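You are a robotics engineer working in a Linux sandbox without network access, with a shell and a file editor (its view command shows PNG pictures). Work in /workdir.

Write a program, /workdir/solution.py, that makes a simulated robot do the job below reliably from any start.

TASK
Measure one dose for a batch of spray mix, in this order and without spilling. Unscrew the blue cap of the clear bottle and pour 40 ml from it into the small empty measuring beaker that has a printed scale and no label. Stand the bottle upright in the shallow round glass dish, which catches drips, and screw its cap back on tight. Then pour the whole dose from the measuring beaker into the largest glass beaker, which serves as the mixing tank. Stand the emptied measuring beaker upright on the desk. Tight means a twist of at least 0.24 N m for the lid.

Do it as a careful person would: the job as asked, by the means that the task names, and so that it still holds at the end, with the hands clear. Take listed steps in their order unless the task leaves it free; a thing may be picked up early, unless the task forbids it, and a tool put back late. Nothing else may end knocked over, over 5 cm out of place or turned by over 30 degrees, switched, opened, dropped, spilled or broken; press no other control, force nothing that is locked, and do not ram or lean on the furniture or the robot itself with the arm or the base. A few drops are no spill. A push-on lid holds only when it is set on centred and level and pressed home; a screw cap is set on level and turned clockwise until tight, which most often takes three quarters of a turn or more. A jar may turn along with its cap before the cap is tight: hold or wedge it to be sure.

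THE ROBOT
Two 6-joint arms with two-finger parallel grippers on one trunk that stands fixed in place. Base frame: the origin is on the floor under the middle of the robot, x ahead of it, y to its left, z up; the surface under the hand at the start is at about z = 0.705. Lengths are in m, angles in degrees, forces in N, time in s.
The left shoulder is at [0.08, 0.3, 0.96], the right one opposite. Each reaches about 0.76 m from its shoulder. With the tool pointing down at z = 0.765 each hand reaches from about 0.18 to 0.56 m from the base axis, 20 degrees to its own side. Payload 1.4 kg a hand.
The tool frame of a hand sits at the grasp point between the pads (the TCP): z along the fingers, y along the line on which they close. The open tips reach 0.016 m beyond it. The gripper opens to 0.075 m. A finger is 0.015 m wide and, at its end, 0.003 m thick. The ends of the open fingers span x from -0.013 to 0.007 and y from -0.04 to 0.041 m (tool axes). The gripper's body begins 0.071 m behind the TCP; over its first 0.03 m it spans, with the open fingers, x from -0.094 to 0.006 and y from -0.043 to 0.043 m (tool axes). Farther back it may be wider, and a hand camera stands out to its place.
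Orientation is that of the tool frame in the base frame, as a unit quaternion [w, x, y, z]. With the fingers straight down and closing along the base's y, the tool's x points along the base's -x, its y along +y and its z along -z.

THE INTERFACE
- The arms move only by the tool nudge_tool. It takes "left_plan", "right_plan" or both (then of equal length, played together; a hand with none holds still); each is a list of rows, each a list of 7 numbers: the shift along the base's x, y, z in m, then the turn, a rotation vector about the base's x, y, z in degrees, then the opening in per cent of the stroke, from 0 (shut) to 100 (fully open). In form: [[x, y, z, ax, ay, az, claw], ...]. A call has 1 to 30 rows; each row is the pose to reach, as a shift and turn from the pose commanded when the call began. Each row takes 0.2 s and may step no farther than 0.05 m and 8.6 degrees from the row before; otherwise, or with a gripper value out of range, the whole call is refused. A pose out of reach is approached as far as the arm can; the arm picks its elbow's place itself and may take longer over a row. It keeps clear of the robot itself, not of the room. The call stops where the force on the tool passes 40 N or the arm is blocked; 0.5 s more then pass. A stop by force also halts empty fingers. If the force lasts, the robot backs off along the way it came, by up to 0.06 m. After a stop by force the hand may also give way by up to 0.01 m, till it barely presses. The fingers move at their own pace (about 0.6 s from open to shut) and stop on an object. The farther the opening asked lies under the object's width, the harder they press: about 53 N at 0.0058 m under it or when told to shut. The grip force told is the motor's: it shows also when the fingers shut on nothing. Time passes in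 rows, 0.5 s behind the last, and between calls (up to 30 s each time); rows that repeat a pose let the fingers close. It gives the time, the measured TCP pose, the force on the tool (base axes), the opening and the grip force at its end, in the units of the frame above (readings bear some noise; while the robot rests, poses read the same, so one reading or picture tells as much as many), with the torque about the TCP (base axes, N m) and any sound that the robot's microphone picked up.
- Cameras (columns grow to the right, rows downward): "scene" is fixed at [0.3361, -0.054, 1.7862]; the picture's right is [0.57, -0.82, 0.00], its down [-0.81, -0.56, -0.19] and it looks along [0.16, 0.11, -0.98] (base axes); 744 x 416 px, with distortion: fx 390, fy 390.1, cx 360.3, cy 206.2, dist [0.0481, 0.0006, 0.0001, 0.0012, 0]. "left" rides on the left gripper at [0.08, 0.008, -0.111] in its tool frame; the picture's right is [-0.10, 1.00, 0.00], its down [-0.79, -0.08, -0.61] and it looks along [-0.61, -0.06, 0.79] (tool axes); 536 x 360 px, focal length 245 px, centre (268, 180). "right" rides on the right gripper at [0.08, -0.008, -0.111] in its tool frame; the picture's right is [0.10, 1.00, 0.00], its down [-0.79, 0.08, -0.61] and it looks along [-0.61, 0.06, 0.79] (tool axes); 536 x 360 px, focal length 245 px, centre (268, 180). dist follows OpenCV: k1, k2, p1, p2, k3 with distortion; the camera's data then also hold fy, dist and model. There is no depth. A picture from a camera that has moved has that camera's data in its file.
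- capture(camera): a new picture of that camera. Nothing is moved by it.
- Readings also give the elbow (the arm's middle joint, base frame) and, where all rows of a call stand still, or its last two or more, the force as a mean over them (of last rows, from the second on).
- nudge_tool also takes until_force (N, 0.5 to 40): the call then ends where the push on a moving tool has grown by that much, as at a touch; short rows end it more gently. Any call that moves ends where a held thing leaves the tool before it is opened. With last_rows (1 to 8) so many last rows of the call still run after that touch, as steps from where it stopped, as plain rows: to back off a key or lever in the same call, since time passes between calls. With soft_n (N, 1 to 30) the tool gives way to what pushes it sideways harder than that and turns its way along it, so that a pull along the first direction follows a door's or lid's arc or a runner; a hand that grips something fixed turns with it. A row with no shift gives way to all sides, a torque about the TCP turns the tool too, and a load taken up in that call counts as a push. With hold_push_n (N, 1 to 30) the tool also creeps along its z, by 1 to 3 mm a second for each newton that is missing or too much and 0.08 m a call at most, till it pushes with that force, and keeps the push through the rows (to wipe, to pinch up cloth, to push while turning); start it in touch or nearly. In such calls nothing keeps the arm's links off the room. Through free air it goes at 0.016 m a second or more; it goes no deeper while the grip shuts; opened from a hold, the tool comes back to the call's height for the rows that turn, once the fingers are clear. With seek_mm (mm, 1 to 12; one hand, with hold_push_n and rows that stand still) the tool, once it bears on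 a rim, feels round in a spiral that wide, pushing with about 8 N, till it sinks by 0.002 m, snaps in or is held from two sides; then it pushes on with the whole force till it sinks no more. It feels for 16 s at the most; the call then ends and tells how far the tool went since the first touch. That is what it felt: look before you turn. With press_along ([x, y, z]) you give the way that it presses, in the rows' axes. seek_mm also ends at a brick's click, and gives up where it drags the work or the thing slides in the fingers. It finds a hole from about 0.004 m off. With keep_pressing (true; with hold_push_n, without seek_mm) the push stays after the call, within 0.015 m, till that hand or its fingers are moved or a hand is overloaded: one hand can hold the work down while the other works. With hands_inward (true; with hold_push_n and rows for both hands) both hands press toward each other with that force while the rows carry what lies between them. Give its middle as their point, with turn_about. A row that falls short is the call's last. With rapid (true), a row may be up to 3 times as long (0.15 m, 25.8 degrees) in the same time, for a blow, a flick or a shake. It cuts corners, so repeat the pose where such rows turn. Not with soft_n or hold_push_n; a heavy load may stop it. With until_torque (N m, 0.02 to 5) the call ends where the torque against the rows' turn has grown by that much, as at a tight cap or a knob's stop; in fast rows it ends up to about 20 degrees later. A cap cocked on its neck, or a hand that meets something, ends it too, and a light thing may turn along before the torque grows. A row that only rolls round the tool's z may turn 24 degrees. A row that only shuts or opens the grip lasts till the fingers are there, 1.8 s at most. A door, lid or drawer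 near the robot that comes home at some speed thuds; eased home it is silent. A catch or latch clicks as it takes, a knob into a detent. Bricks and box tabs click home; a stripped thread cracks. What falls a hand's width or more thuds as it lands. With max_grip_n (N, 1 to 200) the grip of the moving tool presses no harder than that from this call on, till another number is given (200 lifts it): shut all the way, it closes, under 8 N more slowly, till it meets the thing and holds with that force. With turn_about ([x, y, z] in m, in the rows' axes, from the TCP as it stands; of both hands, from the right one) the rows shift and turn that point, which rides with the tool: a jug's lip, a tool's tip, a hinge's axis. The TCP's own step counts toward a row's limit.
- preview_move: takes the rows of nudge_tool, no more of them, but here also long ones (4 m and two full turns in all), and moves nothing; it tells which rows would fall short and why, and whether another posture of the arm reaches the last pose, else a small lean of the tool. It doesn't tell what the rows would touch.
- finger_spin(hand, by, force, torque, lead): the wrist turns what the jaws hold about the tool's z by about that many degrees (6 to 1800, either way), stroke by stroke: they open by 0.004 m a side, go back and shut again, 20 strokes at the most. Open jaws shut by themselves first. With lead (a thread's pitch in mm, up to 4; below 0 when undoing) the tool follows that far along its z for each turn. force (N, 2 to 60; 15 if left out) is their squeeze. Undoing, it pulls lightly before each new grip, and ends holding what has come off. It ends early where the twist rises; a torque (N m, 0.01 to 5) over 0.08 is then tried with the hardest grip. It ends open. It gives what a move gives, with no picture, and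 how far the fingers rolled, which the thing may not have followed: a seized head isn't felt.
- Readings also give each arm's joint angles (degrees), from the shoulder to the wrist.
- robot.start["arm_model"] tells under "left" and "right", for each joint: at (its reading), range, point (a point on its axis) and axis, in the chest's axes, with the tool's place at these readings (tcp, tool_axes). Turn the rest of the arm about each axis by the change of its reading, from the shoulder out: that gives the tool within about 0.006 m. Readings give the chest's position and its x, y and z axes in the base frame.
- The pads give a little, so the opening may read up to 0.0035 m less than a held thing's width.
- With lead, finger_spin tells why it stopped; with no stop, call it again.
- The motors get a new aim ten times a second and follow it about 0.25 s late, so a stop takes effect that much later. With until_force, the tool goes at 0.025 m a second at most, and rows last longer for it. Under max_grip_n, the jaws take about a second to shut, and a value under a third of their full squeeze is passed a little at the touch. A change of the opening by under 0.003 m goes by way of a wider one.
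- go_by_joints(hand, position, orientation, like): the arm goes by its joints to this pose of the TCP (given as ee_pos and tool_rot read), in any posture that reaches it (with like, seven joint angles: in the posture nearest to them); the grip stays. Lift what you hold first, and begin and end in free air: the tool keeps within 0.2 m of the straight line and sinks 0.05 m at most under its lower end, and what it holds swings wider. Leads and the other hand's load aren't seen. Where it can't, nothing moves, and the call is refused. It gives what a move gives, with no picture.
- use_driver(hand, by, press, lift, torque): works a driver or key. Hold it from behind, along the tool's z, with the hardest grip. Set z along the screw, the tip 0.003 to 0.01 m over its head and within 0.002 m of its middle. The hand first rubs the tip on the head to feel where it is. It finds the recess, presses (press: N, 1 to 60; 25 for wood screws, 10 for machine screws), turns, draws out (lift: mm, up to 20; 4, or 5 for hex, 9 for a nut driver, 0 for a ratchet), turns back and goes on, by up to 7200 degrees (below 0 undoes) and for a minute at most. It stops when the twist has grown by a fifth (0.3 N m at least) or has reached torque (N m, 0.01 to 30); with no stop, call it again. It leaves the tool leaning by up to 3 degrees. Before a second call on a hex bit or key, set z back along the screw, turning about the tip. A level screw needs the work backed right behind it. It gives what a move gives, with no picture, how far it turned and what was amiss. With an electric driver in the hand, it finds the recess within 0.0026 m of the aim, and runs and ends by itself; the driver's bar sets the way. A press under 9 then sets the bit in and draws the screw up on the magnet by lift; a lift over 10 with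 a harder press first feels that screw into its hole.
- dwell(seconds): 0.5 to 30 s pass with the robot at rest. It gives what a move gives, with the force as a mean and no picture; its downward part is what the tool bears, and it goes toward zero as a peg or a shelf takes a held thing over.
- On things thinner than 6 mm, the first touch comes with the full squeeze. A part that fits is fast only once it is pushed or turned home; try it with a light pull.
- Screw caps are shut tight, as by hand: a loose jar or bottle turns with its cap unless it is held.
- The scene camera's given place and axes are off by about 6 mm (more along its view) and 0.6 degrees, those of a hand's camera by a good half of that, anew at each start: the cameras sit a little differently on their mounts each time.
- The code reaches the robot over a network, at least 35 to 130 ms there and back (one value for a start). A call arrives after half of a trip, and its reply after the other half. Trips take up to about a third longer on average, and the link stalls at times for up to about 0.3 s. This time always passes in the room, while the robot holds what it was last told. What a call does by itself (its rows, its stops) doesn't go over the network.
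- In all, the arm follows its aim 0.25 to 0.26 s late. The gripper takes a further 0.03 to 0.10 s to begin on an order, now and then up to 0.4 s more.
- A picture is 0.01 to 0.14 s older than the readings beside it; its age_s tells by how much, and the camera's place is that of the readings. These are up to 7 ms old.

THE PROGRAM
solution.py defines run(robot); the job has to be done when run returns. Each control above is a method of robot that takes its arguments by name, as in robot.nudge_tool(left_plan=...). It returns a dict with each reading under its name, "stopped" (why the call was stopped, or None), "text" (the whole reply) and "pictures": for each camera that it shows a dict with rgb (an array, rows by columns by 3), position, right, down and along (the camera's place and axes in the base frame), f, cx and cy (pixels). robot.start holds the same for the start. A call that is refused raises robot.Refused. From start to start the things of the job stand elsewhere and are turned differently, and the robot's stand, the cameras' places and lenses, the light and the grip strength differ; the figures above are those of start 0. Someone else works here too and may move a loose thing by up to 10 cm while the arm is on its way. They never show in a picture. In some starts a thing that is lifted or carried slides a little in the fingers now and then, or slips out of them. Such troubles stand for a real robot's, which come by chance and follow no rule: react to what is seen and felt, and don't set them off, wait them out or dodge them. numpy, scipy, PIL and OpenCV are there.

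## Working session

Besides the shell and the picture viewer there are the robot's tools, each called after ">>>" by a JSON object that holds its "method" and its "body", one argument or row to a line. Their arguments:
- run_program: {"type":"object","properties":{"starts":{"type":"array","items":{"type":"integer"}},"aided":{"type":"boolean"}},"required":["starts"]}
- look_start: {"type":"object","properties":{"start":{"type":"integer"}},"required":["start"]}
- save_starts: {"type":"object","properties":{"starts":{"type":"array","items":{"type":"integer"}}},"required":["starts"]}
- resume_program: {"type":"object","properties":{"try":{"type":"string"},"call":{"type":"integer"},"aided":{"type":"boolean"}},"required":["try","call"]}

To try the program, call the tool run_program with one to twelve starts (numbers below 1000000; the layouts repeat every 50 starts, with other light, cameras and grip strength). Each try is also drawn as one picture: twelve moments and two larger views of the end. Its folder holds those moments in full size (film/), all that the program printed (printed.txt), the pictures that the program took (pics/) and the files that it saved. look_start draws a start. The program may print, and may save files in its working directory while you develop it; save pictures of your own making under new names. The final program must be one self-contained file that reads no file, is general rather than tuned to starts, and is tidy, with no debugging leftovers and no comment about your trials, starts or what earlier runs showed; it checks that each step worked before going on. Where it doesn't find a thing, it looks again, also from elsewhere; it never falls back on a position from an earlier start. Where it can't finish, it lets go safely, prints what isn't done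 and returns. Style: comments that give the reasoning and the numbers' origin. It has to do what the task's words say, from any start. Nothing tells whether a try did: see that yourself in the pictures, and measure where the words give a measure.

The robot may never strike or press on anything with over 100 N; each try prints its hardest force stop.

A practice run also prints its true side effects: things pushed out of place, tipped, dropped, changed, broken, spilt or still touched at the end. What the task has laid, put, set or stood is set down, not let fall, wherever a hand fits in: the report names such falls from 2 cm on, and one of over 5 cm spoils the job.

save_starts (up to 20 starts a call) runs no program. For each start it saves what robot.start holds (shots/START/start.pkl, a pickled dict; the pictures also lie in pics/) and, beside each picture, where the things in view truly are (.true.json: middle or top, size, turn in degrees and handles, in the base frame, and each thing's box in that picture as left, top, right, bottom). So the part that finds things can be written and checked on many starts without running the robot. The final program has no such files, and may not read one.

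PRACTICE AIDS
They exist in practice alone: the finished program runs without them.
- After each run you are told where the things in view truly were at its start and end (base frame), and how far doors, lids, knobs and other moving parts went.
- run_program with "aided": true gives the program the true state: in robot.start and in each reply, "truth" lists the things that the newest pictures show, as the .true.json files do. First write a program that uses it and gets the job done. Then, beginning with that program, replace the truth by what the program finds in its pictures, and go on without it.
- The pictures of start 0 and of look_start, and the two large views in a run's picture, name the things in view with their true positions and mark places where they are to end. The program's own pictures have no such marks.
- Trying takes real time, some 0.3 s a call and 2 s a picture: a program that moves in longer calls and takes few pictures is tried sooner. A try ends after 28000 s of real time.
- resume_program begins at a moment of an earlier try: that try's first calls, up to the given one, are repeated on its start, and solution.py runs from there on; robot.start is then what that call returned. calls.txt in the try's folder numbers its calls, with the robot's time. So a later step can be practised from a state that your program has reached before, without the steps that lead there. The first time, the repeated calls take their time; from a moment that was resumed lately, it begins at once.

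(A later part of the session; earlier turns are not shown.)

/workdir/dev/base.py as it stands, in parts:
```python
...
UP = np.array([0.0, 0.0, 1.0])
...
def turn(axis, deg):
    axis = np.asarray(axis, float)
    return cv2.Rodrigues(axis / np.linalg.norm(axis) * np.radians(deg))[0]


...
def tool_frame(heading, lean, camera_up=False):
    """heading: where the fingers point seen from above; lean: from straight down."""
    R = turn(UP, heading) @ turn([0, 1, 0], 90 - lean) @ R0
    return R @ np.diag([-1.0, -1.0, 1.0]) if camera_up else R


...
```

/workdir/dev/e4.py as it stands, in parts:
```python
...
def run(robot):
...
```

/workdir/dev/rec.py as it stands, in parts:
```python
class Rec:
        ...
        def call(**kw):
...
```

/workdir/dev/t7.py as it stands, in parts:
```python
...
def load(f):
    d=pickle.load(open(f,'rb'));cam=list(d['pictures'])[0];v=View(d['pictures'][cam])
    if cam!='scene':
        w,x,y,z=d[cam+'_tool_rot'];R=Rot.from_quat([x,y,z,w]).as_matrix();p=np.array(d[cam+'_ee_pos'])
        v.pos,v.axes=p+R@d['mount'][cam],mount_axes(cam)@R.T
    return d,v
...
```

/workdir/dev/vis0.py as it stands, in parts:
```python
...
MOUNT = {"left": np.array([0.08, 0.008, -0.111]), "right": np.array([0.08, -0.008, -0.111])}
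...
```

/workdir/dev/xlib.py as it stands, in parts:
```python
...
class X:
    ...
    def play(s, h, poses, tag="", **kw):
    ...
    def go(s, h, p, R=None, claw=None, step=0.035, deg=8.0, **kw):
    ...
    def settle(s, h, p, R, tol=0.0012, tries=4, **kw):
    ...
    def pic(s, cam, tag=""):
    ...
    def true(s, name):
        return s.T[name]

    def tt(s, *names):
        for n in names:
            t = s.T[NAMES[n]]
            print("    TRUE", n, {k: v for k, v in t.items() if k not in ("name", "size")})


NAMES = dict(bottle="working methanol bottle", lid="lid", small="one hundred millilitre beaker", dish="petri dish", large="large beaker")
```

```bash
cd /workdir; ls -la . dev runs
```

```text
.:
total 56
drwxr-xr-x  7 agent agent  4096 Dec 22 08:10 .
drwxr-xr-x 22 root  root   4096 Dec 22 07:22 ..
drwxr-xr-x  2 agent agent  4096 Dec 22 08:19 dev
drwxr-xr-x  2 agent agent  4096 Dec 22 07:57 pics
drwxr-xr-x  6 agent agent  4096 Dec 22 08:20 runs
drwxr-xr-x 22 agent agent  4096 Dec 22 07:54 shots
-rw-r--r--  1 agent agent 17990 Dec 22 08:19 solution.py
drwxr-xr-x  3 agent agent  4096 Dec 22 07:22 start0
-rw-r--r--  1 agent agent  1048 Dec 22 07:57 tab.py

dev:
total 92
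drwxr-xr-x 2 agent agent 4096 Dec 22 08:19 .
drwxr-xr-x 7 agent agent 4096 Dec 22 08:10 ..
-rw-r--r-- 1 agent agent 2453 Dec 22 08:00 base.py
-rw-r--r-- 1 agent agent 1561 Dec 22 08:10 coll.py
-rw-r--r-- 1 agent agent 1478 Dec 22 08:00 e1.py
-rw-r--r-- 1 agent agent 1450 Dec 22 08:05 e2.py
-rw-r--r-- 1 agent agent 1948 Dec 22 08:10 e3.py
-rw-r--r-- 1 agent agent 2339 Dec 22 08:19 e4.py
-rw-r--r-- 1 agent agent  820 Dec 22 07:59 kin.py
-rw-r--r-- 1 agent agent  847 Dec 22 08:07 mont.py
-rw-r--r-- 1 agent agent 1245 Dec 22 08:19 rec.py
-rw-r--r-- 1 agent agent  846 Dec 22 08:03 t1.py
-rw-r--r-- 1 agent agent  495 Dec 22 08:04 t2.py
-rw-r--r-- 1 agent agent 1274 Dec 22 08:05 t3.py
-rw-r--r-- 1 agent agent  941 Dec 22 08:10 t4.py
-rw-r--r-- 1 agent agent  858 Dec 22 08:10 t5.py
-rw-r--r-- 1 agent agent 1203 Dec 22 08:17 t6.py
-rw-r--r-- 1 agent agent 1437 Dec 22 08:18 t7.py
-rw-r--r-- 1 agent agent  648 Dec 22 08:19 t8.py
-rw-r--r-- 1 agent agent 5959 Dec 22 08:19 vis0.py
-rw-r--r-- 1 agent agent 4433 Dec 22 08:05 xlib.py

runs:
total 24
drwxr-xr-x 6 agent agent 4096 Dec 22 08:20 .
drwxr-xr-x 7 agent agent 4096 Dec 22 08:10 ..
drwxr-xr-x 4 agent agent 4096 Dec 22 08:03 002_start1
drwxr-xr-x 4 agent agent 4096 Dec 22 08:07 003_start7
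drwxr-xr-x 4 agent agent 4096 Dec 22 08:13 004_start7
drwxr-xr-x 4 agent agent 4096 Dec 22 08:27 005_start7
```

```bash
cd /workdir/dev; cat base.py vis0.py coll.py
```

```text
import numpy as np
import cv2
from scipy.spatial.transform import Rotation as Rot

DESK = 0.705
SIDE = {"left": -1.0, "right": 1.0}
UP = np.array([0.0, 0.0, 1.0])
LOW = np.array([-148.0, -88.0, 2.0, -88.0, 2.0, -118.0])
HIGH = np.array([173.0, 118.0, 175.0, 88.0, 178.0, 118.0])
R0 = np.array([[0.0, 0.0, 1.0], [0.0, 1.0, 0.0], [-1.0, 0.0, 0.0]])
FORE = np.hypot(0.245, 0.06)
FORE_BEND = np.degrees(np.arctan2(0.06, 0.245))


def turn(axis, deg):
    axis = np.asarray(axis, float)
    return cv2.Rodrigues(axis / np.linalg.norm(axis) * np.radians(deg))[0]


def rotvec(R):
    return np.degrees(Rot.from_matrix(R).as_rotvec())


def from_rotvec(v):
    return cv2.Rodrigues(np.radians(np.asarray(v, float)))[0]


def tool_frame(heading, lean, camera_up=False):
    """heading: where the fingers point seen from above; lean: from straight down."""
    R = turn(UP, heading) @ turn([0, 1, 0], 90 - lean) @ R0
    return R @ np.diag([-1.0, -1.0, 1.0]) if camera_up else R


def ik(hand, p, R):
    s = SIDE[hand]
    w = p - 0.044 * R[:, 0] - 0.1663 * R[:, 2] - np.array([0.06, -0.3 * s, 0.96])
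    yaw = np.degrees(np.arctan2(w[1], w[0]))
    M = turn(UP, -yaw) @ R @ R0.T
    b = np.degrees(np.arcsin(np.clip(M[1, 0], -1, 1)))
    a = np.degrees(np.arctan2(-M[2, 0], M[0, 0]))
    c = np.degrees(np.arctan2(-M[1, 2], M[1, 1]))
    phi = (a + 90 + 45) % 360 - 45
    u = np.hypot(w[0], w[1]) - 0.02 - 0.074 * np.sin(np.radians(phi))
    v = w[2] - 0.074 * np.cos(np.radians(phi))
    d = np.hypot(u, v)
    k = (d * d - 0.264 ** 2 - FORE ** 2) / (2 * 0.264 * FORE)
    if abs(k) > 1:
        return None
    e = np.arccos(k)
    q2 = np.degrees(np.arctan2(u, v) - np.arctan2(FORE * np.sin(e), 0.264 + FORE * np.cos(e)))
    q4 = np.degrees(e) + FORE_BEND
    return np.array([s * yaw, q2, q4, phi - q2 - q4, 90 - s * b, s * c])


def fk(hand, q):
    s = SIDE[hand]
    A = turn(UP, s * q[0])
    ray = lambda deg: A @ np.array([np.sin(np.radians(deg)), 0, np.cos(np.radians(deg))])
    sh = np.array([0.06, -0.3 * s, 0.96]) + 0.02 * A[:, 0]
    el = sh + 0.264 * ray(q[1])
    w5 = el + FORE * ray(q[1] + q[2] - FORE_BEND)
    phi = q[1] + q[2] + q[3]
    w6 = w5 + 0.074 * ray(phi)
    R = A @ turn([0, 1, 0], phi - 90) @ turn(UP, -s * (q[4] - 90)) @ turn([1, 0, 0], s * q[5]) @ R0
    return w6 + 0.044 * R[:, 0] + 0.1663 * R[:, 2], R, (sh, el, w5, w6)


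def margin(q):
    return -99.0 if q is None else float(min((q - LOW).min(), (HIGH - q).min()))

from scipy.optimize import least_squares
from scipy.ndimage import map_coordinates

CAP_R, CAP_H = 0.017, 0.016


class View:
    def __init__(self, pic):
        self.rgb = np.asarray(pic["rgb"]).astype(np.float32)
        self.pos = np.array(pic["position"], float)
        u, _, vt = np.linalg.svd(np.array([pic["right"], pic["down"], pic["along"]], float))
        self.axes = u @ vt
        self.K = np.array([[pic["f"], 0, pic["cx"]], [0, pic.get("fy", pic["f"]), pic["cy"]], [0, 0, 1.0]])
        self.dist = np.array(pic.get("dist", np.zeros(5)), float)
        self.f = float(pic["f"])

    def pixels(self, points):
        c = (np.asarray(points, float) - self.pos) @ self.axes.T
        z = np.maximum(c[..., 2], 1e-3)
        x, y = c[..., 0] / z, c[..., 1] / z
        k1, k2, p1, p2, k3 = self.dist
        r2 = np.minimum(x * x + y * y, 4.0)
        g = 1 + r2 * (k1 + r2 * (k2 + r2 * k3))
        xd = x * g + 2 * p1 * x * y + p2 * (r2 + 2 * x * x)
        yd = y * g + p1 * (r2 + 2 * y * y) + 2 * p2 * x * y
        return np.stack([xd * self.K[0, 0] + self.K[0, 2] - 0.5, yd * self.K[1, 1] + self.K[1, 2] - 0.5], -1)

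    def rays(self, uv):
        uv = np.asarray(uv, float).reshape(-1, 1, 2) + 0.5
        n = cv2.undistortPoints(uv, self.K, self.dist).reshape(-1, 2)
        d = np.c_[n, np.ones(len(n))] @ self.axes
        return d / np.linalg.norm(d, axis=1, keepdims=True)

    def on_level(self, uv, z):
        d = self.rays(uv)
        return self.pos + d * ((z - self.pos[2]) / d[:, 2:3])


def blueness(rgb):
    return (rgb[..., 2] - np.maximum(rgb[..., 0], rgb[..., 1])) / (rgb[..., 2] + 25.0)


def ring(centre, axis, radius, n=48):
    a = np.cross(axis, [0.3, 0.9, 0.1])
    a /= np.linalg.norm(a)
    t = np.linspace(0, 2 * np.pi, n, endpoint=False)[:, None]
    return centre + radius * (np.cos(t) * a + np.sin(t) * np.cross(axis, a))


def hull_gap(outline, points):
    h = cv2.convexHull(outline.astype(np.float32), returnPoints=False)[:, 0]
    a = outline[h]
    e = np.roll(a, -1, 0) - a
    n = np.c_[e[:, 1], -e[:, 0]] / (np.linalg.norm(e, axis=1, keepdims=True) + 1e-9)
    if ((a.mean(0) - a) * n).sum() > 0:
        n = -n
    return (points @ n.T - (a * n).sum(1)).max(1)


CAP_SHAPE = [(0.016, 0.008), (0.017, 0.007), (0.017, -0.008)]
STACK_SHAPE = CAP_SHAPE + [(0.0165, -0.0125)]


def cap_edge(view, near, reach):
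    b = blueness(view.rgb)
    mask = (b > 0.25).astype(np.uint8)
    n, lab, st, cen = cv2.connectedComponentsWithStats(cv2.morphologyEx(mask, cv2.MORPH_OPEN, np.ones((5, 5), np.uint8)))
    if n < 2:
        return None
    k = 1 + np.argmax(st[1:, 4] / (1 + (np.linalg.norm(cen[1:] - near, axis=1) / reach) ** 4))
    size = np.sqrt(st[k, 4] / np.pi)
    close = cv2.distanceTransform((lab != k).astype(np.uint8), cv2.DIST_L2, 3) < 0.45 * size
    blob = cv2.morphologyEx(mask * close, cv2.MORPH_OPEN, np.ones((2, 2), np.uint8)) * 0 + mask * close
    cs = [c[:, 0] for c in cv2.findContours(blob.astype(np.uint8), cv2.RETR_EXTERNAL, cv2.CHAIN_APPROX_NONE)[0] if len(c) > 20]
    c = np.vstack(cs).astype(float)
    c = c[hull_gap(c, c) > -1.2]
    hull = c[cv2.convexHull(c.astype(np.float32), returnPoints=False)[:, 0]]
    nrm = np.c_[hull_gap(hull, c + [3, 0]) - hull_gap(hull, c - [3, 0]), hull_gap(hull, c + [0, 3]) - hull_gap(hull, c - [0, 3])]
    nrm /= np.linalg.norm(nrm, axis=1, keepdims=True) + 1e-9
    s = np.linspace(-2.0, 3.5, 23)
    g = c[:, None] + s[None, :, None] * nrm[:, None]
    chroma = map_coordinates(view.rgb[..., 2] - 0.5 * (view.rgb[..., 0] + view.rgb[..., 1]), [g[..., 1], g[..., 0]], order=1, mode="nearest")
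    inner, outer = chroma[:, :5].max(1), chroma[:, -3:].mean(1)
    frac = np.clip((chroma - outer[:, None]) / np.maximum(inner - outer, 1)[:, None], 0, 1)
    frac = np.maximum.accumulate(frac[:, ::-1], 1)
    off = -2.0 + 0.25 * (frac.sum(1) - 0.5)
    h, w = b.shape
    ok = (inner - outer > 15) & (c[:, 0] > 3) & (c[:, 0] < w - 4) & (c[:, 1] > 3) & (c[:, 1] < h - 4)
    return (c + off[:, None] * nrm)[ok], cen[k], st[k, 4]


def fit_cap(view, near, shape=STACK_SHAPE, axis=UP, free_axis=False):
    e = cap_edge(view, view.pixels(near), view.f * 0.04 / np.linalg.norm(near - view.pos))
    if e is None or len(e[0]) < 20:
        return None
    pts, cen, area = e
    p0 = view.pos + view.rays(cen)[0] * view.f * 0.017 / np.sqrt(area / np.pi)

    def res(v):
        ax = from_rotvec([v[3], v[4], 0]) @ axis if free_axis else axis
        o = np.vstack([ring(v[:3] + z * ax, ax, r) for r, z in shape])
        return hull_gap(view.pixels(o), pts)
    v0 = np.r_[p0, 0.01, 0.01] if free_axis else p0
    for scale in (3.0, 0.7):
        s = least_squares(res, v0, loss="cauchy", f_scale=scale, x_scale=[0.001] * 3 + [1, 1] * free_axis)
        v0 = s.x
    return s.x, round(float(np.median(np.abs(s.fun))), 2), len(pts)


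MOUNT = {"left": np.array([0.08, 0.008, -0.111]), "right": np.array([0.08, -0.008, -0.111])}


def mount_axes(hand):
    s = SIDE[hand]
    right = np.array([0.098 * s, 0.995, 0.0])
    along = np.array([-0.609, 0.060 * s, 0.791])
    u, _, vt = np.linalg.svd(np.array([right, np.cross(along, right), along]))
    return u @ vt


def finger_tips(grey, guess):
    """Middle of the outermost 40 square pixels of each finger."""
    tips = []
    for u, v in np.round(guess).astype(int):
        x0, y0 = u - 28, v - 24
        w = cv2.resize(grey[y0:y0 + 56, x0:x0 + 56], None, fx=6, fy=6, interpolation=cv2.INTER_CUBIC)
        dark, light = np.percentile(w, 4), np.percentile(w, 70)
        n, lab, st, _ = cv2.connectedComponentsWithStats((w < (dark + light) / 2).astype(np.uint8))
        ids = [k for k in range(1, n) if st[k, 1] + st[k, 3] == len(w)]
        if not ids:
            return None
        yy, xx = np.nonzero(lab == max(ids, key=lambda k: st[k, 4]))
        k = 40 * 36
        tips.append([x0 + (xx[:k].mean() + 0.5) / 6 - 0.5, y0 + (yy[:k].mean() + 0.5) / 6 - 0.5])
    return np.array(tips)


def hand_balls(hand, opening):
    o = opening / 2
    b = []
    for s in (-1, 1):
        b += [(-0.003, s * (o + 0.002), 0.010, 0.007), (-0.008, s * (o + 0.004), -0.010, 0.010),
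              (-0.005, s * (o + 0.009), -0.030, 0.011), (-0.025, s * (o + 0.007), -0.030, 0.010),
              (-0.008, s * (o + 0.016), -0.055, 0.014), (-0.040, s * (o + 0.014), -0.055, 0.014)]
    b += [(x, y, -0.083, 0.012) for x in (-0.006, -0.03, -0.058, -0.082) for y in (-0.031, -0.01, 0.01, 0.031)]
    b += [(-0.044, 0, z, 0.034) for z in (-0.11, -0.138, -0.166)]
    y = -0.008 * SIDE[hand]
    b += [(0.086, y, -0.119, 0.021), (0.055, y, -0.125, 0.01), (0.03, y, -0.13, 0.01), (0.005, y, -0.135, 0.01)]
    return np.array(b)


def balls(hand, q, opening=0.075):
    p, R, (sh, el, w5, w6) = fk(hand, q)
    b = hand_balls(hand, opening)
    b[:, :3] = p + b[:, :3] @ R.T
    arm = [np.r_[(w5 + w6) / 2, 0.042], np.r_[w5, 0.04]]
    arm += [np.r_[w5 + (el - w5) * k / 6, 0.04] for k in range(1, 7)]
    return np.vstack([b, arm])


def gap_balls(a, b):
    return float((np.linalg.norm(a[:, None, :3] - b[None, :, :3], axis=2) - a[:, None, 3] - b[None, :, 3]).min())


def gap_posts(b, posts):
    """posts: rows of x, y, radius, top."""
    if not len(posts):
        return 1.0
    posts = np.asarray(posts)
    side = np.linalg.norm(b[:, None, :2] - posts[None, :, :2], axis=2) - posts[:, 2]
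    over = b[:, None, 2] - posts[:, 3]
    d = np.where((side > 0) & (over > 0), np.hypot(side, over), np.maximum(side, over))
    return float((d - b[:, None, 3]).min())
```

```bash
cd /workdir/dev; cat rec.py xlib.py e4.py mont.py
```

```text
class Rec:
    """Records replies; with REPLAY=(folder, n) the first n come from an earlier try."""
    def __init__(s, robot, replay=None):
        import pickle
        s.robot, s.k, s.old = robot, 0, []
        s.Refused = getattr(robot, "Refused", RuntimeError)
        s.start = getattr(robot, "start", None)
        if replay:
            with open("/workdir/runs/%s/rec.pkl" % replay[0], "rb") as f:
                s.start = pickle.load(f)
                while len(s.old) < replay[1]:
                    try:
                        s.old.append(pickle.load(f))
                    except EOFError:
                        break
        s.f = open("rec.pkl" if robot is not None else "/dev/null", "wb")
        pickle.dump(s.start, s.f)

    def __getattr__(s, name):
        import pickle

        def call(**kw):
            if s.k < len(s.old):
                n, _, r = s.old[s.k]
                assert n == name, ("replay differs", s.k, n, name)
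            elif s.robot is None:
                raise SystemExit("end of replay")
            else:
                r = getattr(s.robot, name)(**kw)
            s.k += 1
            pickle.dump((name, kw, r), s.f)
            s.f.flush()
            return r
        return call

import pickle, time
np.set_printoptions(precision=4, suppress=True, linewidth=200)
TIP_GUESS = {'right': np.array([[202, 147], [334, 157]]), 'left': np.array([[202, 157], [334, 147]])}


def mm(v):
    return "(" + " ".join("%.1f" % (1000 * a) for a in v) + ")"


def dg(v):
    return "(" + " ".join("%.1f" % a for a in v) + ")"


class X:
    def __init__(s, robot):
        s.robot = robot
        s.r = robot.start
        s.n = 0
        s.claw = {h: 100.0 for h in SIDE}
        s.aim = {h: s.pose(h) for h in SIDE}
        s.mount = dict(MOUNT)
        s.T = {}
        s.note_truth(s.r)

    def note_truth(s, r):
        for t in r.get("truth", []):
            s.T[t["name"]] = t

    def pose(s, h):
        w, x, y, z = s.r[h + "_tool_rot"]
        return np.array(s.r[h + "_ee_pos"]), Rot.from_quat([x, y, z, w]).as_matrix()

    def q(s, h):
        return np.delete(np.array(s.r[h + "_joint angles"]), 2)

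    def call(s, name, **kw):
        t = time.time()
        r = getattr(s.robot, name)(**kw)
        s.r = {**s.r, **r}
        s.note_truth(r)
        s.last = r
        s.n += 1
        s.dt = time.time() - t
        extra = [l for l in r["text"].split("\n") if not l.startswith(("left_", "right_", "chest", "time", "taken", "left joints allow", "right joints allow"))]
        if extra:
            print("    TEXT", extra)
        return r

    def show(s, h, tag=""):
        r = s.r
        p, R = s.pose(h)
        print(s.n, h[0], tag, "t", r["time"], mm(p), "lag", mm(p - s.aim[h][0]), dg(rotvec(R @ s.aim[h][1].T)), "q", dg(s.q(h)), "F", dg(r[h + "_ft_force"]), "T", r[h + "_torque"], "o", r[h + "_opening"], r[h + "_gripper_force"], r["stopped"] or "", "%.1fs" % s.dt)

    def play(s, h, poses, tag="", **kw):
        for i in range(0, len(poses), 30):
            p0, R0_ = s.aim[h]
            part = poses[i:i + 30]
            rows = [[*map(float, p - p0), *map(float, rotvec(R @ R0_.T)), float(s.claw[h])] for p, R in part]
            r = s.call("nudge_tool", **{h + "_plan": rows}, **kw)
            s.aim[h] = s.pose(h) if r["stopped"] else part[-1]
            s.show(h, tag)
        return r

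    def go(s, h, p, R=None, claw=None, step=0.035, deg=8.0, **kw):
        p0, Ra = s.aim[h]
        d = np.asarray(p) - p0
        v = np.zeros(3) if R is None else rotvec(R @ Ra.T)
        if claw is not None:
            s.claw[h] = claw
        n = int(max(1, np.ceil(np.linalg.norm(d) / step), np.ceil(np.linalg.norm(v) / deg)))
        return s.play(h, [(p0 + d * k / n, from_rotvec(v * k / n) @ Ra) for k in range(1, n + 1)], "go", **kw)

    def settle(s, h, p, R, tol=0.0012, tries=4, **kw):
        for k in range(tries):
            p1, R1 = s.pose(h)
            if k and np.linalg.norm(p - p1) < tol:
                break
            pa, Ra = s.aim[h]
            s.go(h, pa + p - p1, R @ R1.T @ Ra, **kw)
        print("    settled", mm(s.pose(h)[0] - p))

    def grip(s, h, claw, n=1, **kw):
        s.claw[h] = claw
        return s.play(h, [s.aim[h]] * n, "grip", **kw)

    def pic(s, cam, tag=""):
        r = s.call("capture", camera=cam)
        c = r["pictures"][cam]
        v = View(c)
        if cam != "scene":
            p, R = s.pose(cam)
            v.pos, v.axes = p + R @ s.mount[cam], mount_axes(cam) @ R.T
        pickle.dump({**s.r, "pictures": {cam: c}, "mount": s.mount, "T": s.T}, open("p%03d_%s_%s.pkl" % (s.n, cam, tag), "wb"))
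        cv2.imwrite("p%03d_%s_%s.png" % (s.n, cam, tag), np.asarray(c["rgb"])[..., ::-1])
        print(s.n, "pic", cam, tag, "%.1fs" % s.dt)
        return v

    def calib(s, h, rgb):
        t = finger_tips(np.asarray(rgb).astype(np.float32).max(2), TIP_GUESS[h])
        r = np.c_[(t + 0.5 - [268, 180]) / 244.7, [1, 1]] @ mount_axes(h)
        r = r / np.hypot(r[:, 0], r[:, 2])[:, None]
        P = r * 0.078 / (r[1, 1] - r[0, 1])
        bad = np.linalg.norm((P[1] - P[0])[[0, 2]])
        m = np.array([0.0052, 0, 0.0118]) - P.mean(0)
        print("calib", h, mm(m - MOUNT[h]), "bad %.1f" % (bad * 1000))
        if bad < 0.0009:
            s.mount[h] = m

    def true(s, name):
        return s.T[name]

    def tt(s, *names):
        for n in names:
            t = s.T[NAMES[n]]
            print("    TRUE", n, {k: v for k, v in t.items() if k not in ("name", "size")})


NAMES = dict(bottle="working methanol bottle", lid="lid", small="one hundred millilitre beaker", dish="petri dish", large="large beaker")

REPLAY = None


def run(robot):
    x = X(Rec(robot, REPLAY))
    for h in SIDE:
        x.calib(h, x.robot.start["pictures"][h]["rgb"])
    cap = np.array(x.true("lid")["centre"])
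    x.go("right", x.aim["right"][0] + [0, 0, 0.05])
    x.go("left", x.aim["left"][0] + [0, 0, 0.08])
    R = tool_frame(100, 58, True)
    fwd = turn(UP, 100) @ [1, 0, 0]
    top = cap - 0.01 * fwd + [0, 0, 0.05]
    q0, q1 = ik("right", *x.aim["right"]), ik("right", top + [0, 0, 0.05], R)
    print(q0, q1)
    x.play("right", [fk("right", q0 + (q1 - q0) * k / 25)[:2] for k in range(1, 26)])
    x.settle("right", top, R, tries=1)
    c = fit_cap(x.pic("right", "pre"), cap)
    print("cap", mm(c[0] - cap), c[1:])
    x.settle("right", c[0] + [0, 0, -0.005], R, tries=3)
    c = fit_cap(x.pic("right", "pre"), cap)
    print("cap", mm(c[0] - cap), c[1:])
    x.settle("right", c[0] + [0, 0, -0.03] + 0.003 * fwd, R, tries=2, step=0.01)
    c2 = fit_cap(x.pic("right", "mid"), cap)
    print("cap", mm(c2[0] - cap), c2[1:])
    x.settle("right", c[0] + [0, 0, -0.062] + 0.003 * fwd, R, tries=2, step=0.01)
    x.pic("right", "in")
    x.tt("bottle")
    x.grip("right", 0)
    x.pic("right", "shut")
    x.tt("bottle")
    RL = tool_frame(-110, 45)
    fl = turn(UP, -110) @ [1, 0, 0]
    x.go("left", cap - 0.05 * fl + [0, 0, 0.12], RL)
    x.settle("left", cap - 0.03 * fl + [0, 0, 0.03], RL, tries=2)
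    c = fit_cap(x.pic("left", "pre"), cap)
    x.pic("scene")
    print("cap", mm(c[0] - cap), c[1:])
    x.claw["left"] = 70
    g = c[0] + [0, 0, 0.004]
    x.settle("left", g, RL, tries=3)
    c = fit_cap(x.pic("left", "at"), cap)
    print("cap", mm(c[0] - cap), c[1:])
    for k in range(12):
        x.grip("left", 0)
        p, Ra = x.aim["left"]
        x.play("left", [(p, turn(UP, 7.5 * j) @ Ra) for j in range(1, 9)], "twist")
        x.pic("left", "tw")
        x.show("right")
        x.tt("bottle", "lid")
        p, Ra = x.aim["left"]
        z0 = x.pose("left")[0][2]
        x.go("left", p + [0, 0, 0.010])
        x.pic("right", "pull")
        x.tt("bottle", "lid")
        if x.true("lid")["centre"][2] - x.true(NAMES["bottle"])["centre"][2] > 0.072:
            break
        x.go("left", p)
        x.grip("left", 65)
        g = np.r_[g[:2], g[2] + 0.0005]
        x.go("left", g, RL)
        x.settle("left", g, RL, tries=1)
import sys,cv2,glob,numpy as np
# usage: mont.py cols scale crop(x0,y0,x1,y1 or -) flip files...
cols=int(sys.argv[1]);sc=float(sys.argv[2]);crop=sys.argv[3];flip=sys.argv[4]=='1'
ims=[]
for f in sys.argv[5:]:
    im=cv2.imread(f)
    if flip and im.shape[1]==536: im=im[::-1,::-1]
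    if crop!='-':
        x0,y0,x1,y1=map(int,crop.split(','));im=im[y0:y1,x0:x1]
    im=cv2.resize(im,None,fx=sc,fy=sc,interpolation=cv2.INTER_CUBIC if sc>=1 else cv2.INTER_AREA)
    cv2.putText(im,f.split('/')[-1][:-4],(3,12),0,0.45,(0,255,255),1);ims.append(im)
h=max(i.shape[0] for i in ims);w=max(i.shape[1] for i in ims)
ims=[cv2.copyMakeBorder(i,0,h-i.shape[0],0,w-i.shape[1],cv2.BORDER_CONSTANT) for i in ims]
while len(ims)%cols: ims.append(ims[0]*0)
cv2.imwrite('/workdir/pics/z.png',np.vstack([np.hstack(ims[i:i+cols]) for i in range(0,len(ims),cols)]))
```

```bash
cd /workdir/runs/005_start7; ls; python3 /workdir/dev/mont.py 3 0.8 - 0 p005_right*.png p012_right*.png p017_right*.png p021_left*.png p026_left*.png p031_right*.png; cat /workdir/tab.py; python3 /workdir/tab.py
```

```text
calls.txt
film
film.png
p005_right_pre.pkl
p005_right_pre.png
p009_right_pre.pkl
p009_right_pre.png
p012_right_mid.pkl
p012_right_mid.png
p015_right_in.pkl
p015_right_in.png
p017_right_shut.pkl
p017_right_shut.png
p021_left_pre.pkl
p021_left_pre.png
p022_scene_.pkl
p022_scene_.png
p026_left_at.pkl
p026_left_at.png
p029_left_tw.pkl
p029_left_tw.png
p031_right_pull.pkl
p031_right_pull.png
p038_left_tw.pkl
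p038_left_tw.png
p040_right_pull.pkl
p040_right_pull.png
p047_left_tw.pkl
p047_left_tw.png
p049_right_pull.pkl
p049_right_pull.png
p056_left_tw.pkl
p056_left_tw.png
p058_right_pull.pkl
p058_right_pull.png
p065_left_tw.pkl
p065_left_tw.png
p067_right_pull.pkl
p067_right_pull.png
p074_left_tw.pkl
p074_left_tw.png
p076_right_pull.pkl
p076_right_pull.png
p083_left_tw.pkl
p083_left_tw.png
p085_right_pull.pkl
p085_right_pull.png
p092_left_tw.pkl
p092_left_tw.png
p094_right_pull.pkl
p094_right_pull.png
p101_left_tw.pkl
p101_left_tw.png
p103_right_pull.pkl
p103_right_pull.png
p110_left_tw.pkl
p110_left_tw.png
p112_right_pull.pkl
p112_right_pull.png
p119_left_tw.pkl
p119_left_tw.png
p121_right_pull.pkl
p121_right_pull.png
p128_left_tw.pkl
p128_left_tw.png
p130_right_pull.pkl
p130_right_pull.png
pics
printed.txt
rec.pkl
solution.py
import json,glob,pickle,sys
import numpy as np
for s in sorted(int(p.split('/')[1]) for p in glob.glob('shots/*')):
    T={}
    for c in ['scene','left','right']:
        for t in json.load(open(f'shots/{s}/pics/000_{c}.true.json'))['things']:
            T[t['name']]=t
    d=pickle.load(open(f'shots/{s}/start.pkl','rb'))
    print(s, d['left_ee_pos'], d['right_ee_pos'], d['chest position'], d['pictures']['scene']['position'], d['pictures']['scene']['f'])
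    for n in ['working methanol bottle','lid','one hundred millilitre beaker','petri dish','large beaker','solvent beaker','preparation desk','blank data disc','vial rack of the day','white bench wipe']:
        if n in T: print('    ',n[:16].ljust(16),T[n]['centre'],T[n].get('size'),T[n].get('yaw'),T[n].get('foot_top_z'))
    print('     other', [n for n in T if n not in ['working methanol bottle','lid','one hundred millilitre beaker','petri dish','large beaker','solvent beaker','preparation desk','blank data disc','vial rack of the day','white bench wipe'] and 'vial' not in n])
```

View /workdir/pics/z.png

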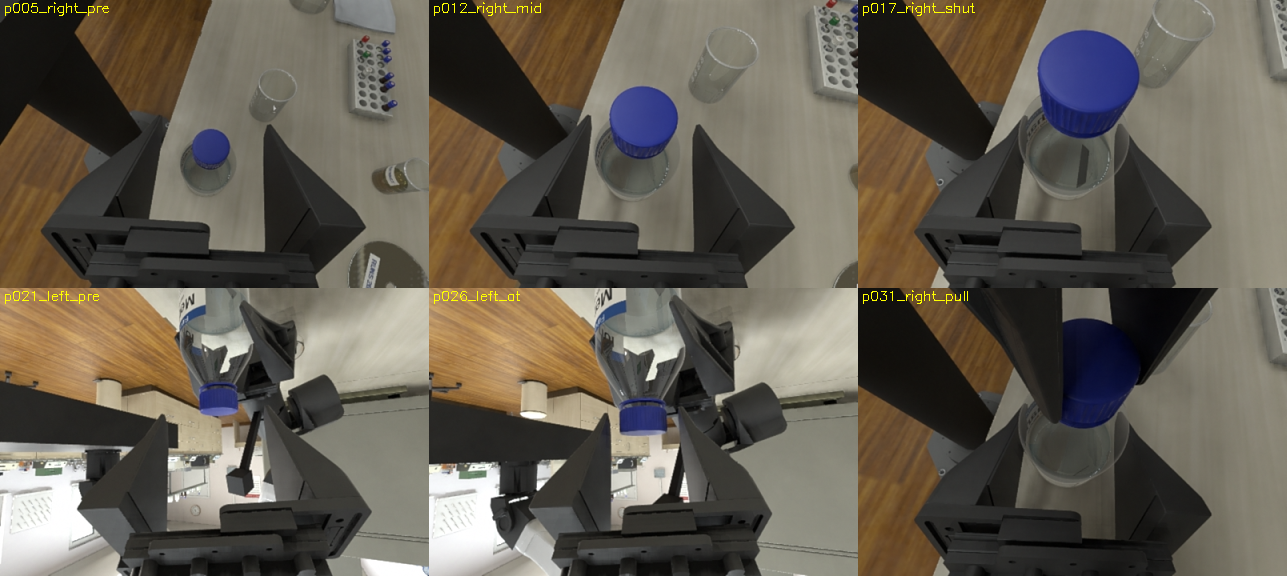

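```bash
cd /workdir; sed -n '1,5p;60,68p' runs/005_start7/calls.txt | cut -c1-200; grep -n -A12 "^64 " runs/005_start7/printed.txt | cut -c1-260; python3 - <<'E'
import pickle
d=pickle.load(open('/workdir/runs/005_start7/p065_left_tw.pkl','rb'))
for n,t in d['T'].items():
    if 'vial' not in n: print(n,t['centre'],t.get('size'))
E
cat dev/t6.py; cd /workdir; python3 - <<'E'
import json,glob
for s in range(20):
    T={}
    for c in ['scene','left','right']:
        for t in json.load(open(f'shots/{s}/pics/000_{c}.true.json'))['things']: T[t['name']]=t
    print(s,*[(n[:3],T[n]['centre'][:2]) if n in T else (n[:3],None) for n in ['working methanol bottle','one hundred millilitre beaker','petri dish','large beaker']])
E
```

```text
1 1.0 s nudge_tool
2 2.2 s nudge_tool
3 7.8 s nudge_tool
4 8.8 s nudge_tool
5 8.8 s capture
60 60.6 s nudge_tool
61 62.8 s nudge_tool
62 63.6 s nudge_tool
63 65.1 s nudge_tool
64 67.3 s nudge_tool
65 67.3 s capture
66 68.1 s nudge_tool
67 68.2 s capture
68 69.0 s nudge_tool
104:64 l twist t 67.3 (383.8 -159.9 842.6) lag (0.8 -0.4 5.2) (-0.1 0.1 -0.7) q (55.3 42.3 87.7 5.1 92.4 3.3) F (0.2 2.7 3.2) T [0.05, 0.01, -0.09] o 0.0324 54.8  7.8s
105-65 pic left tw 1.2s
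106-65 r  t 67.3 (379.2 -152.6 771.2) lag (1.3 0.6 3.2) (0.4 0.3 -0.4) q (-2.4 56.4 105.8 36.9 33.9 67.6) F (-2.2 0.3 1.3) T [0.1, 0.04, 0.05] o 0.0642 54.3  1.2s
107-    TRUE bottle {'centre': [0.381, -0.156, 0.772], 'yaw': -119.0, 'tilt': 1, 'foot_top_z': [0.705, 0.839]}
108-    TRUE lid {'centre': [0.382, -0.156, 0.837], 'yaw': 176.0, 'tilt': 1, 'foot_top_z': [0.828, 0.845]}
109-66 l go t 68.1 (384.1 -160.1 843.5) lag (1.1 -0.6 -3.9) (-0.1 0.1 -0.7) q (55.3 42.2 87.6 5.2 92.4 3.3) F (0.7 0.3 -1.3) T [-0.07, -0.04, -0.1] o 0.0324 55.4  2.2s
110-67 pic right pull 1.1s
111-    TRUE bottle {'centre': [0.381, -0.156, 0.772], 'yaw': -119.0, 'tilt': 1, 'foot_top_z': [0.705, 0.839]}
112-    TRUE lid {'centre': [0.382, -0.156, 0.837], 'yaw': 176.0, 'tilt': 1, 'foot_top_z': [0.828, 0.845]}
113-68 l go t 69.0 (383.7 -159.8 843.1) lag (0.7 -0.3 5.7) (-0.1 0.1 -0.7) q (55.3 42.3 87.7 5.1 92.4 3.3) F (1.3 -1.5 2.6) T [0.13, 0.1, -0.11] o 0.0324 54.9  2.1s
114-69 l grip t 70.4 (384.2 -159.5 843.3) lag (1.2 -0.0 5.9) (-0.1 0.1 -0.7) q (55.2 42.3 87.7 5.1 92.3 3.3) F (0.7 0.9 0.0) T [0.01, 0.0, 0.04] o 0.0483 0.0  3.1s
115-70 l go t 72.6 (380.5 -160.8 846.1) lag (-1.4 -0.7 4.0) (-0.2 -0.5 0.4) q (47.4 54.9 60.3 39.5 51.6 -53.5) F (-10.3 9.1 -0.3) T [-0.01, -0.03, 0.0] o 0.0483 0.2  5.5s
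116-71 l go t 73.4 (382.6 -160.4 841.6) lag (-0.8 -1.0 3.5) (0.1 -0.5 0.5) q (47.2 56.3 58.6 40.7 51.2 -54.0) F (-6.6 4.2 0.2) T [0.06, -0.05, 0.05] o 0.0483 0.1  1.9s
working methanol bottle [0.381, -0.156, 0.772] [0.066, 0.066, 0.133]
one hundred millilitre beaker [0.45, -0.02, 0.741] [0.056, 0.053, 0.072]
petri dish [0.423, -0.32, 0.712] [0.088, 0.088, 0.014]
large beaker [0.512, 0.293, 0.768] [0.094, 0.09, 0.125]
preparation desk [0.7, 0.325, 0.354] [1.789, 0.8, 0.701]
lid [0.382, -0.156, 0.837] [0.034, 0.034, 0.016]
white bench wipe [0.644, 0.318, 0.708] None
blank data disc [0.66, -0.25, 0.706] [0.12, 0.12, 0.002]
solvent beaker [0.63, 0.52, 0.741] [0.056, 0.053, 0.072]
extract beaker [0.66, -0.1, 0.735] [0.046, 0.044, 0.06]
exec(open('base.py').read()+open('coll.py').read())
def pour_pose(B,h,a,t,lean,up,zg):
    d=np.array([np.cos(np.radians(a)),np.sin(np.radians(a)),0]);ax=np.cross(UP,d)
    Q=turn(ax,t)
    lip=(0.838-zg)*UP+0.013*d
    zl=max(0.795,0.725+ (0.133*np.cos(np.radians(t))+0.02*np.sin(np.radians(t))))
    L=np.array([B[0],B[1],zl])-0.008*d
    return L-Q@lip,Q@tool_frame(h,lean,up)
for up,lean,zg in ((True,58,0.772),(False,68,0.778)):
  for B in ([0.4,-0.07],[0.45,-0.02],[0.5,-0.07],[0.5,-0.02],[0.5,0.03],[0.4,0.03]):
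    best=[]
    for h in range(-30,150,10):
        for a in range(-180,180,15):
            m=99;g=1;m2=99
            for t in (90,75,60,45,30,15,0):
                p,R=pour_pose(B,h,a,t,lean,up,zg)
                q=ik('right',p,R);mm=margin(q)
                if mm>0: mm=min(mm,q[2]-25)
                m=min(m,mm)
                if t>=45:m2=m
                if m2<8:break
                if q is not None and t>=45: g=min(g,gap_posts(balls('right',q,0.064),[[B[0],B[1],0.028,0.777],[0,0,9,0.705]]))
            if m2>=8 and g>0.005: best.append((round(m),round(m2),h,a,round(g*1000)))
    best.sort(reverse=True)
    print(up,B,len(best),sum(b[0]>=8 for b in best),best[:7])
0 ('wor', [0.432, -0.111]) ('one', [0.45, -0.02]) ('pet', [0.538, -0.164]) ('lar', [0.352, 0.159])
1 ('wor', [0.365, -0.266]) ('one', [0.4, -0.07]) ('pet', [0.47, -0.347]) ('lar', [0.434, 0.245])
2 ('wor', [0.377, -0.258]) ('one', [0.45, -0.02]) ('pet', [0.518, -0.196]) ('lar', [0.373, 0.081])
3 ('wor', [0.353, -0.15]) ('one', [0.45, -0.02]) ('pet', [0.519, -0.36]) ('lar', [0.411, 0.226])
4 ('wor', [0.501, -0.131]) ('one', [0.45, -0.02]) ('pet', [0.523, -0.27]) ('lar', [0.45, 0.195])
5 ('wor', [0.532, -0.117]) ('one', [0.5, -0.02]) ('pet', [0.574, -0.282]) ('lar', [0.529, 0.263])
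6 ('wor', [0.331, -0.131]) ('one', [0.45, -0.02]) ('pet', [0.491, -0.339]) ('lar', [0.368, 0.189])
7 ('wor', [0.38, -0.157]) ('one', [0.45, -0.02]) ('pet', [0.423, -0.32]) ('lar', [0.512, 0.293])
8 ('wor', [0.297, -0.239]) ('one', [0.4, 0.03]) ('pet', [0.452, -0.323]) ('lar', [0.353, 0.24])
9 ('wor', [0.446, -0.286]) ('one', [0.5, -0.07]) ('pet', [0.62, -0.172]) ('lar', [0.414, 0.041])
10 ('wor', [0.38, -0.26]) ('one', [0.45, -0.02]) ('pet', [0.573, -0.115]) ('lar', [0.372, 0.196])
11 ('wor', [0.387, -0.255]) ('one', [0.45, -0.07]) ('pet', [0.507, -0.299]) ('lar', [0.429, 0.184])
12 ('wor', [0.417, -0.351]) ('one', [0.5, -0.02]) ('pet', [0.551, -0.127]) ('lar', [0.515, 0.265])
13 ('wor', [0.372, -0.325]) ('one', [0.45, -0.02]) ('pet', [0.515, -0.172]) ('lar', [0.435, 0.221])
14 ('wor', [0.362, -0.327]) ('one', [0.4, -0.07]) ('pet', [0.382, -0.191]) ('lar', [0.325, 0.169])
15 ('wor', [0.485, -0.369]) ('one', [0.45, -0.07]) ('pet', [0.519, -0.224]) ('lar', [0.435, 0.23])
16 ('wor', [0.409, -0.057]) ('one', [0.5, 0.03]) ('pet', [0.526, -0.236]) ('lar', [0.561, 0.191])
17 ('wor', [0.338, -0.065]) ('one', [0.45, 0.03]) ('pet', [0.507, -0.08]) ('lar', [0.494, 0.334])
18 ('wor', [0.41, -0.231]) ('one', [0.45, -0.07]) ('pet', [0.511, -0.421]) ('lar', [0.368, 0.174])
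19 ('wor', [0.517, -0.186]) ('one', [0.45, -0.02]) ('pet', [0.538, -0.36]) ('lar', [0.475, 0.288])
```

```bash
cd /workdir/dev; python3 - <<'E'
s=open('e4.py').read()
s=s.replace('REPLAY = None','REPLAY = ("005_start7", 64)')
s=s.replace('''        x.pic("left", "tw")
''','''        if k == 4:
            break
        x.pic("left", "tw")
''')
s+='''
    p, Ra = x.aim["left"]
    x.go("left", p + [0, 0, 0.035], step=0.007)
    x.pic("right", "lifted")
    x.pic("left", "lifted")
    x.tt("bottle", "lid")
    B = np.array(x.true("small")["centre"]) if False else np.array(x.true(NAMES["small"])["centre"])
    RV = tool_frame(-45, 55)
    cam = B + 0.21 * (turn(UP, 135) @ [1, 0, 0]) + [0, 0, 0.07]
    pv = cam - RV @ MOUNT["left"]
    x.go("left", np.r_[pv[:2], 0.88], RV)
    x.go("left", pv, RV)
    x.pic("left", "empty")
    b = np.array(x.true(NAMES["bottle"])["centre"])
    p0, Rr = x.pose("right")
    d = turn(UP, 135) @ [1, 0, 0]
    ax = np.cross(UP, d)
    lip = np.r_[b[:2], 0.838] + 0.013 * d - p0

    def pose(t):
        Q = turn(ax, t)
        zl = max(0.795, 0.735 + 0.133 * np.cos(np.radians(t)) + 0.02 * np.sin(np.radians(t)))
        back = 0.008 + 0.06 * max(0, 1 - t / 60)
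        return np.r_[B[:2], zl] - back * d - Q @ lip, Q @ Rr
    x.go("right", x.aim["right"][0] + [0, 0, 0.035])
    x.go("right", *pose(0))
    x.play("right", [pose(t) for t in range(5, 66, 5)], "tilt")
    x.settle("right", *pose(65), tries=2)
    for t in (70, 74, 77, 80, 82, 84, 86, 88):
        pa, Ra = x.aim["right"]
        p1, R1 = x.pose("right")
        p, R = pose(t)
        x.go("right", pa + p - p1, R @ R1.T @ Ra)
        x.pic("left", "t%d" % t)
        x.pic("right", "t%d" % t)
        x.tt("bottle")
    x.call("dwell", seconds=2)
    x.pic("left", "dw")
    x.play("right", [pose(t) for t in range(82, 40, -6)], "tilt")
    x.pic("left", "back")
    x.pic("right", "back")
    x.pic("scene", "back")
'''
s=s.replace('np.array(x.true("small")["centre"]) if False else ','')
open('e5.py','w').write(s)
E
cat base.py vis0.py coll.py rec.py xlib.py e5.py > ../solution.py; cd /tmp && mkdir -p off && cd off && python3 -c "
exec(open('/workdir/solution.py').read())
run(None)" | tail -3
```

```text
    settled (0.7 0.1 -1.0)
63 l grip t 65.1 (383.8 -160.5 840.8) lag (0.8 -1.0 3.4) (-0.1 -0.6 0.1) q (47.0 56.6 58.1 41.1 50.9 -54.8) F (-2.3 1.9 0.6) T [0.1, -0.15, 0.02] o 0.0324 55.3  0.0s
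64 l twist t 67.3 (383.8 -159.9 842.6) lag (0.8 -0.4 5.2) (-0.1 0.1 -0.7) q (55.3 42.3 87.7 5.1 92.4 3.3) F (0.2 2.7 3.2) T [0.05, 0.01, -0.09] o 0.0324 54.8  0.0s
end of replay
```

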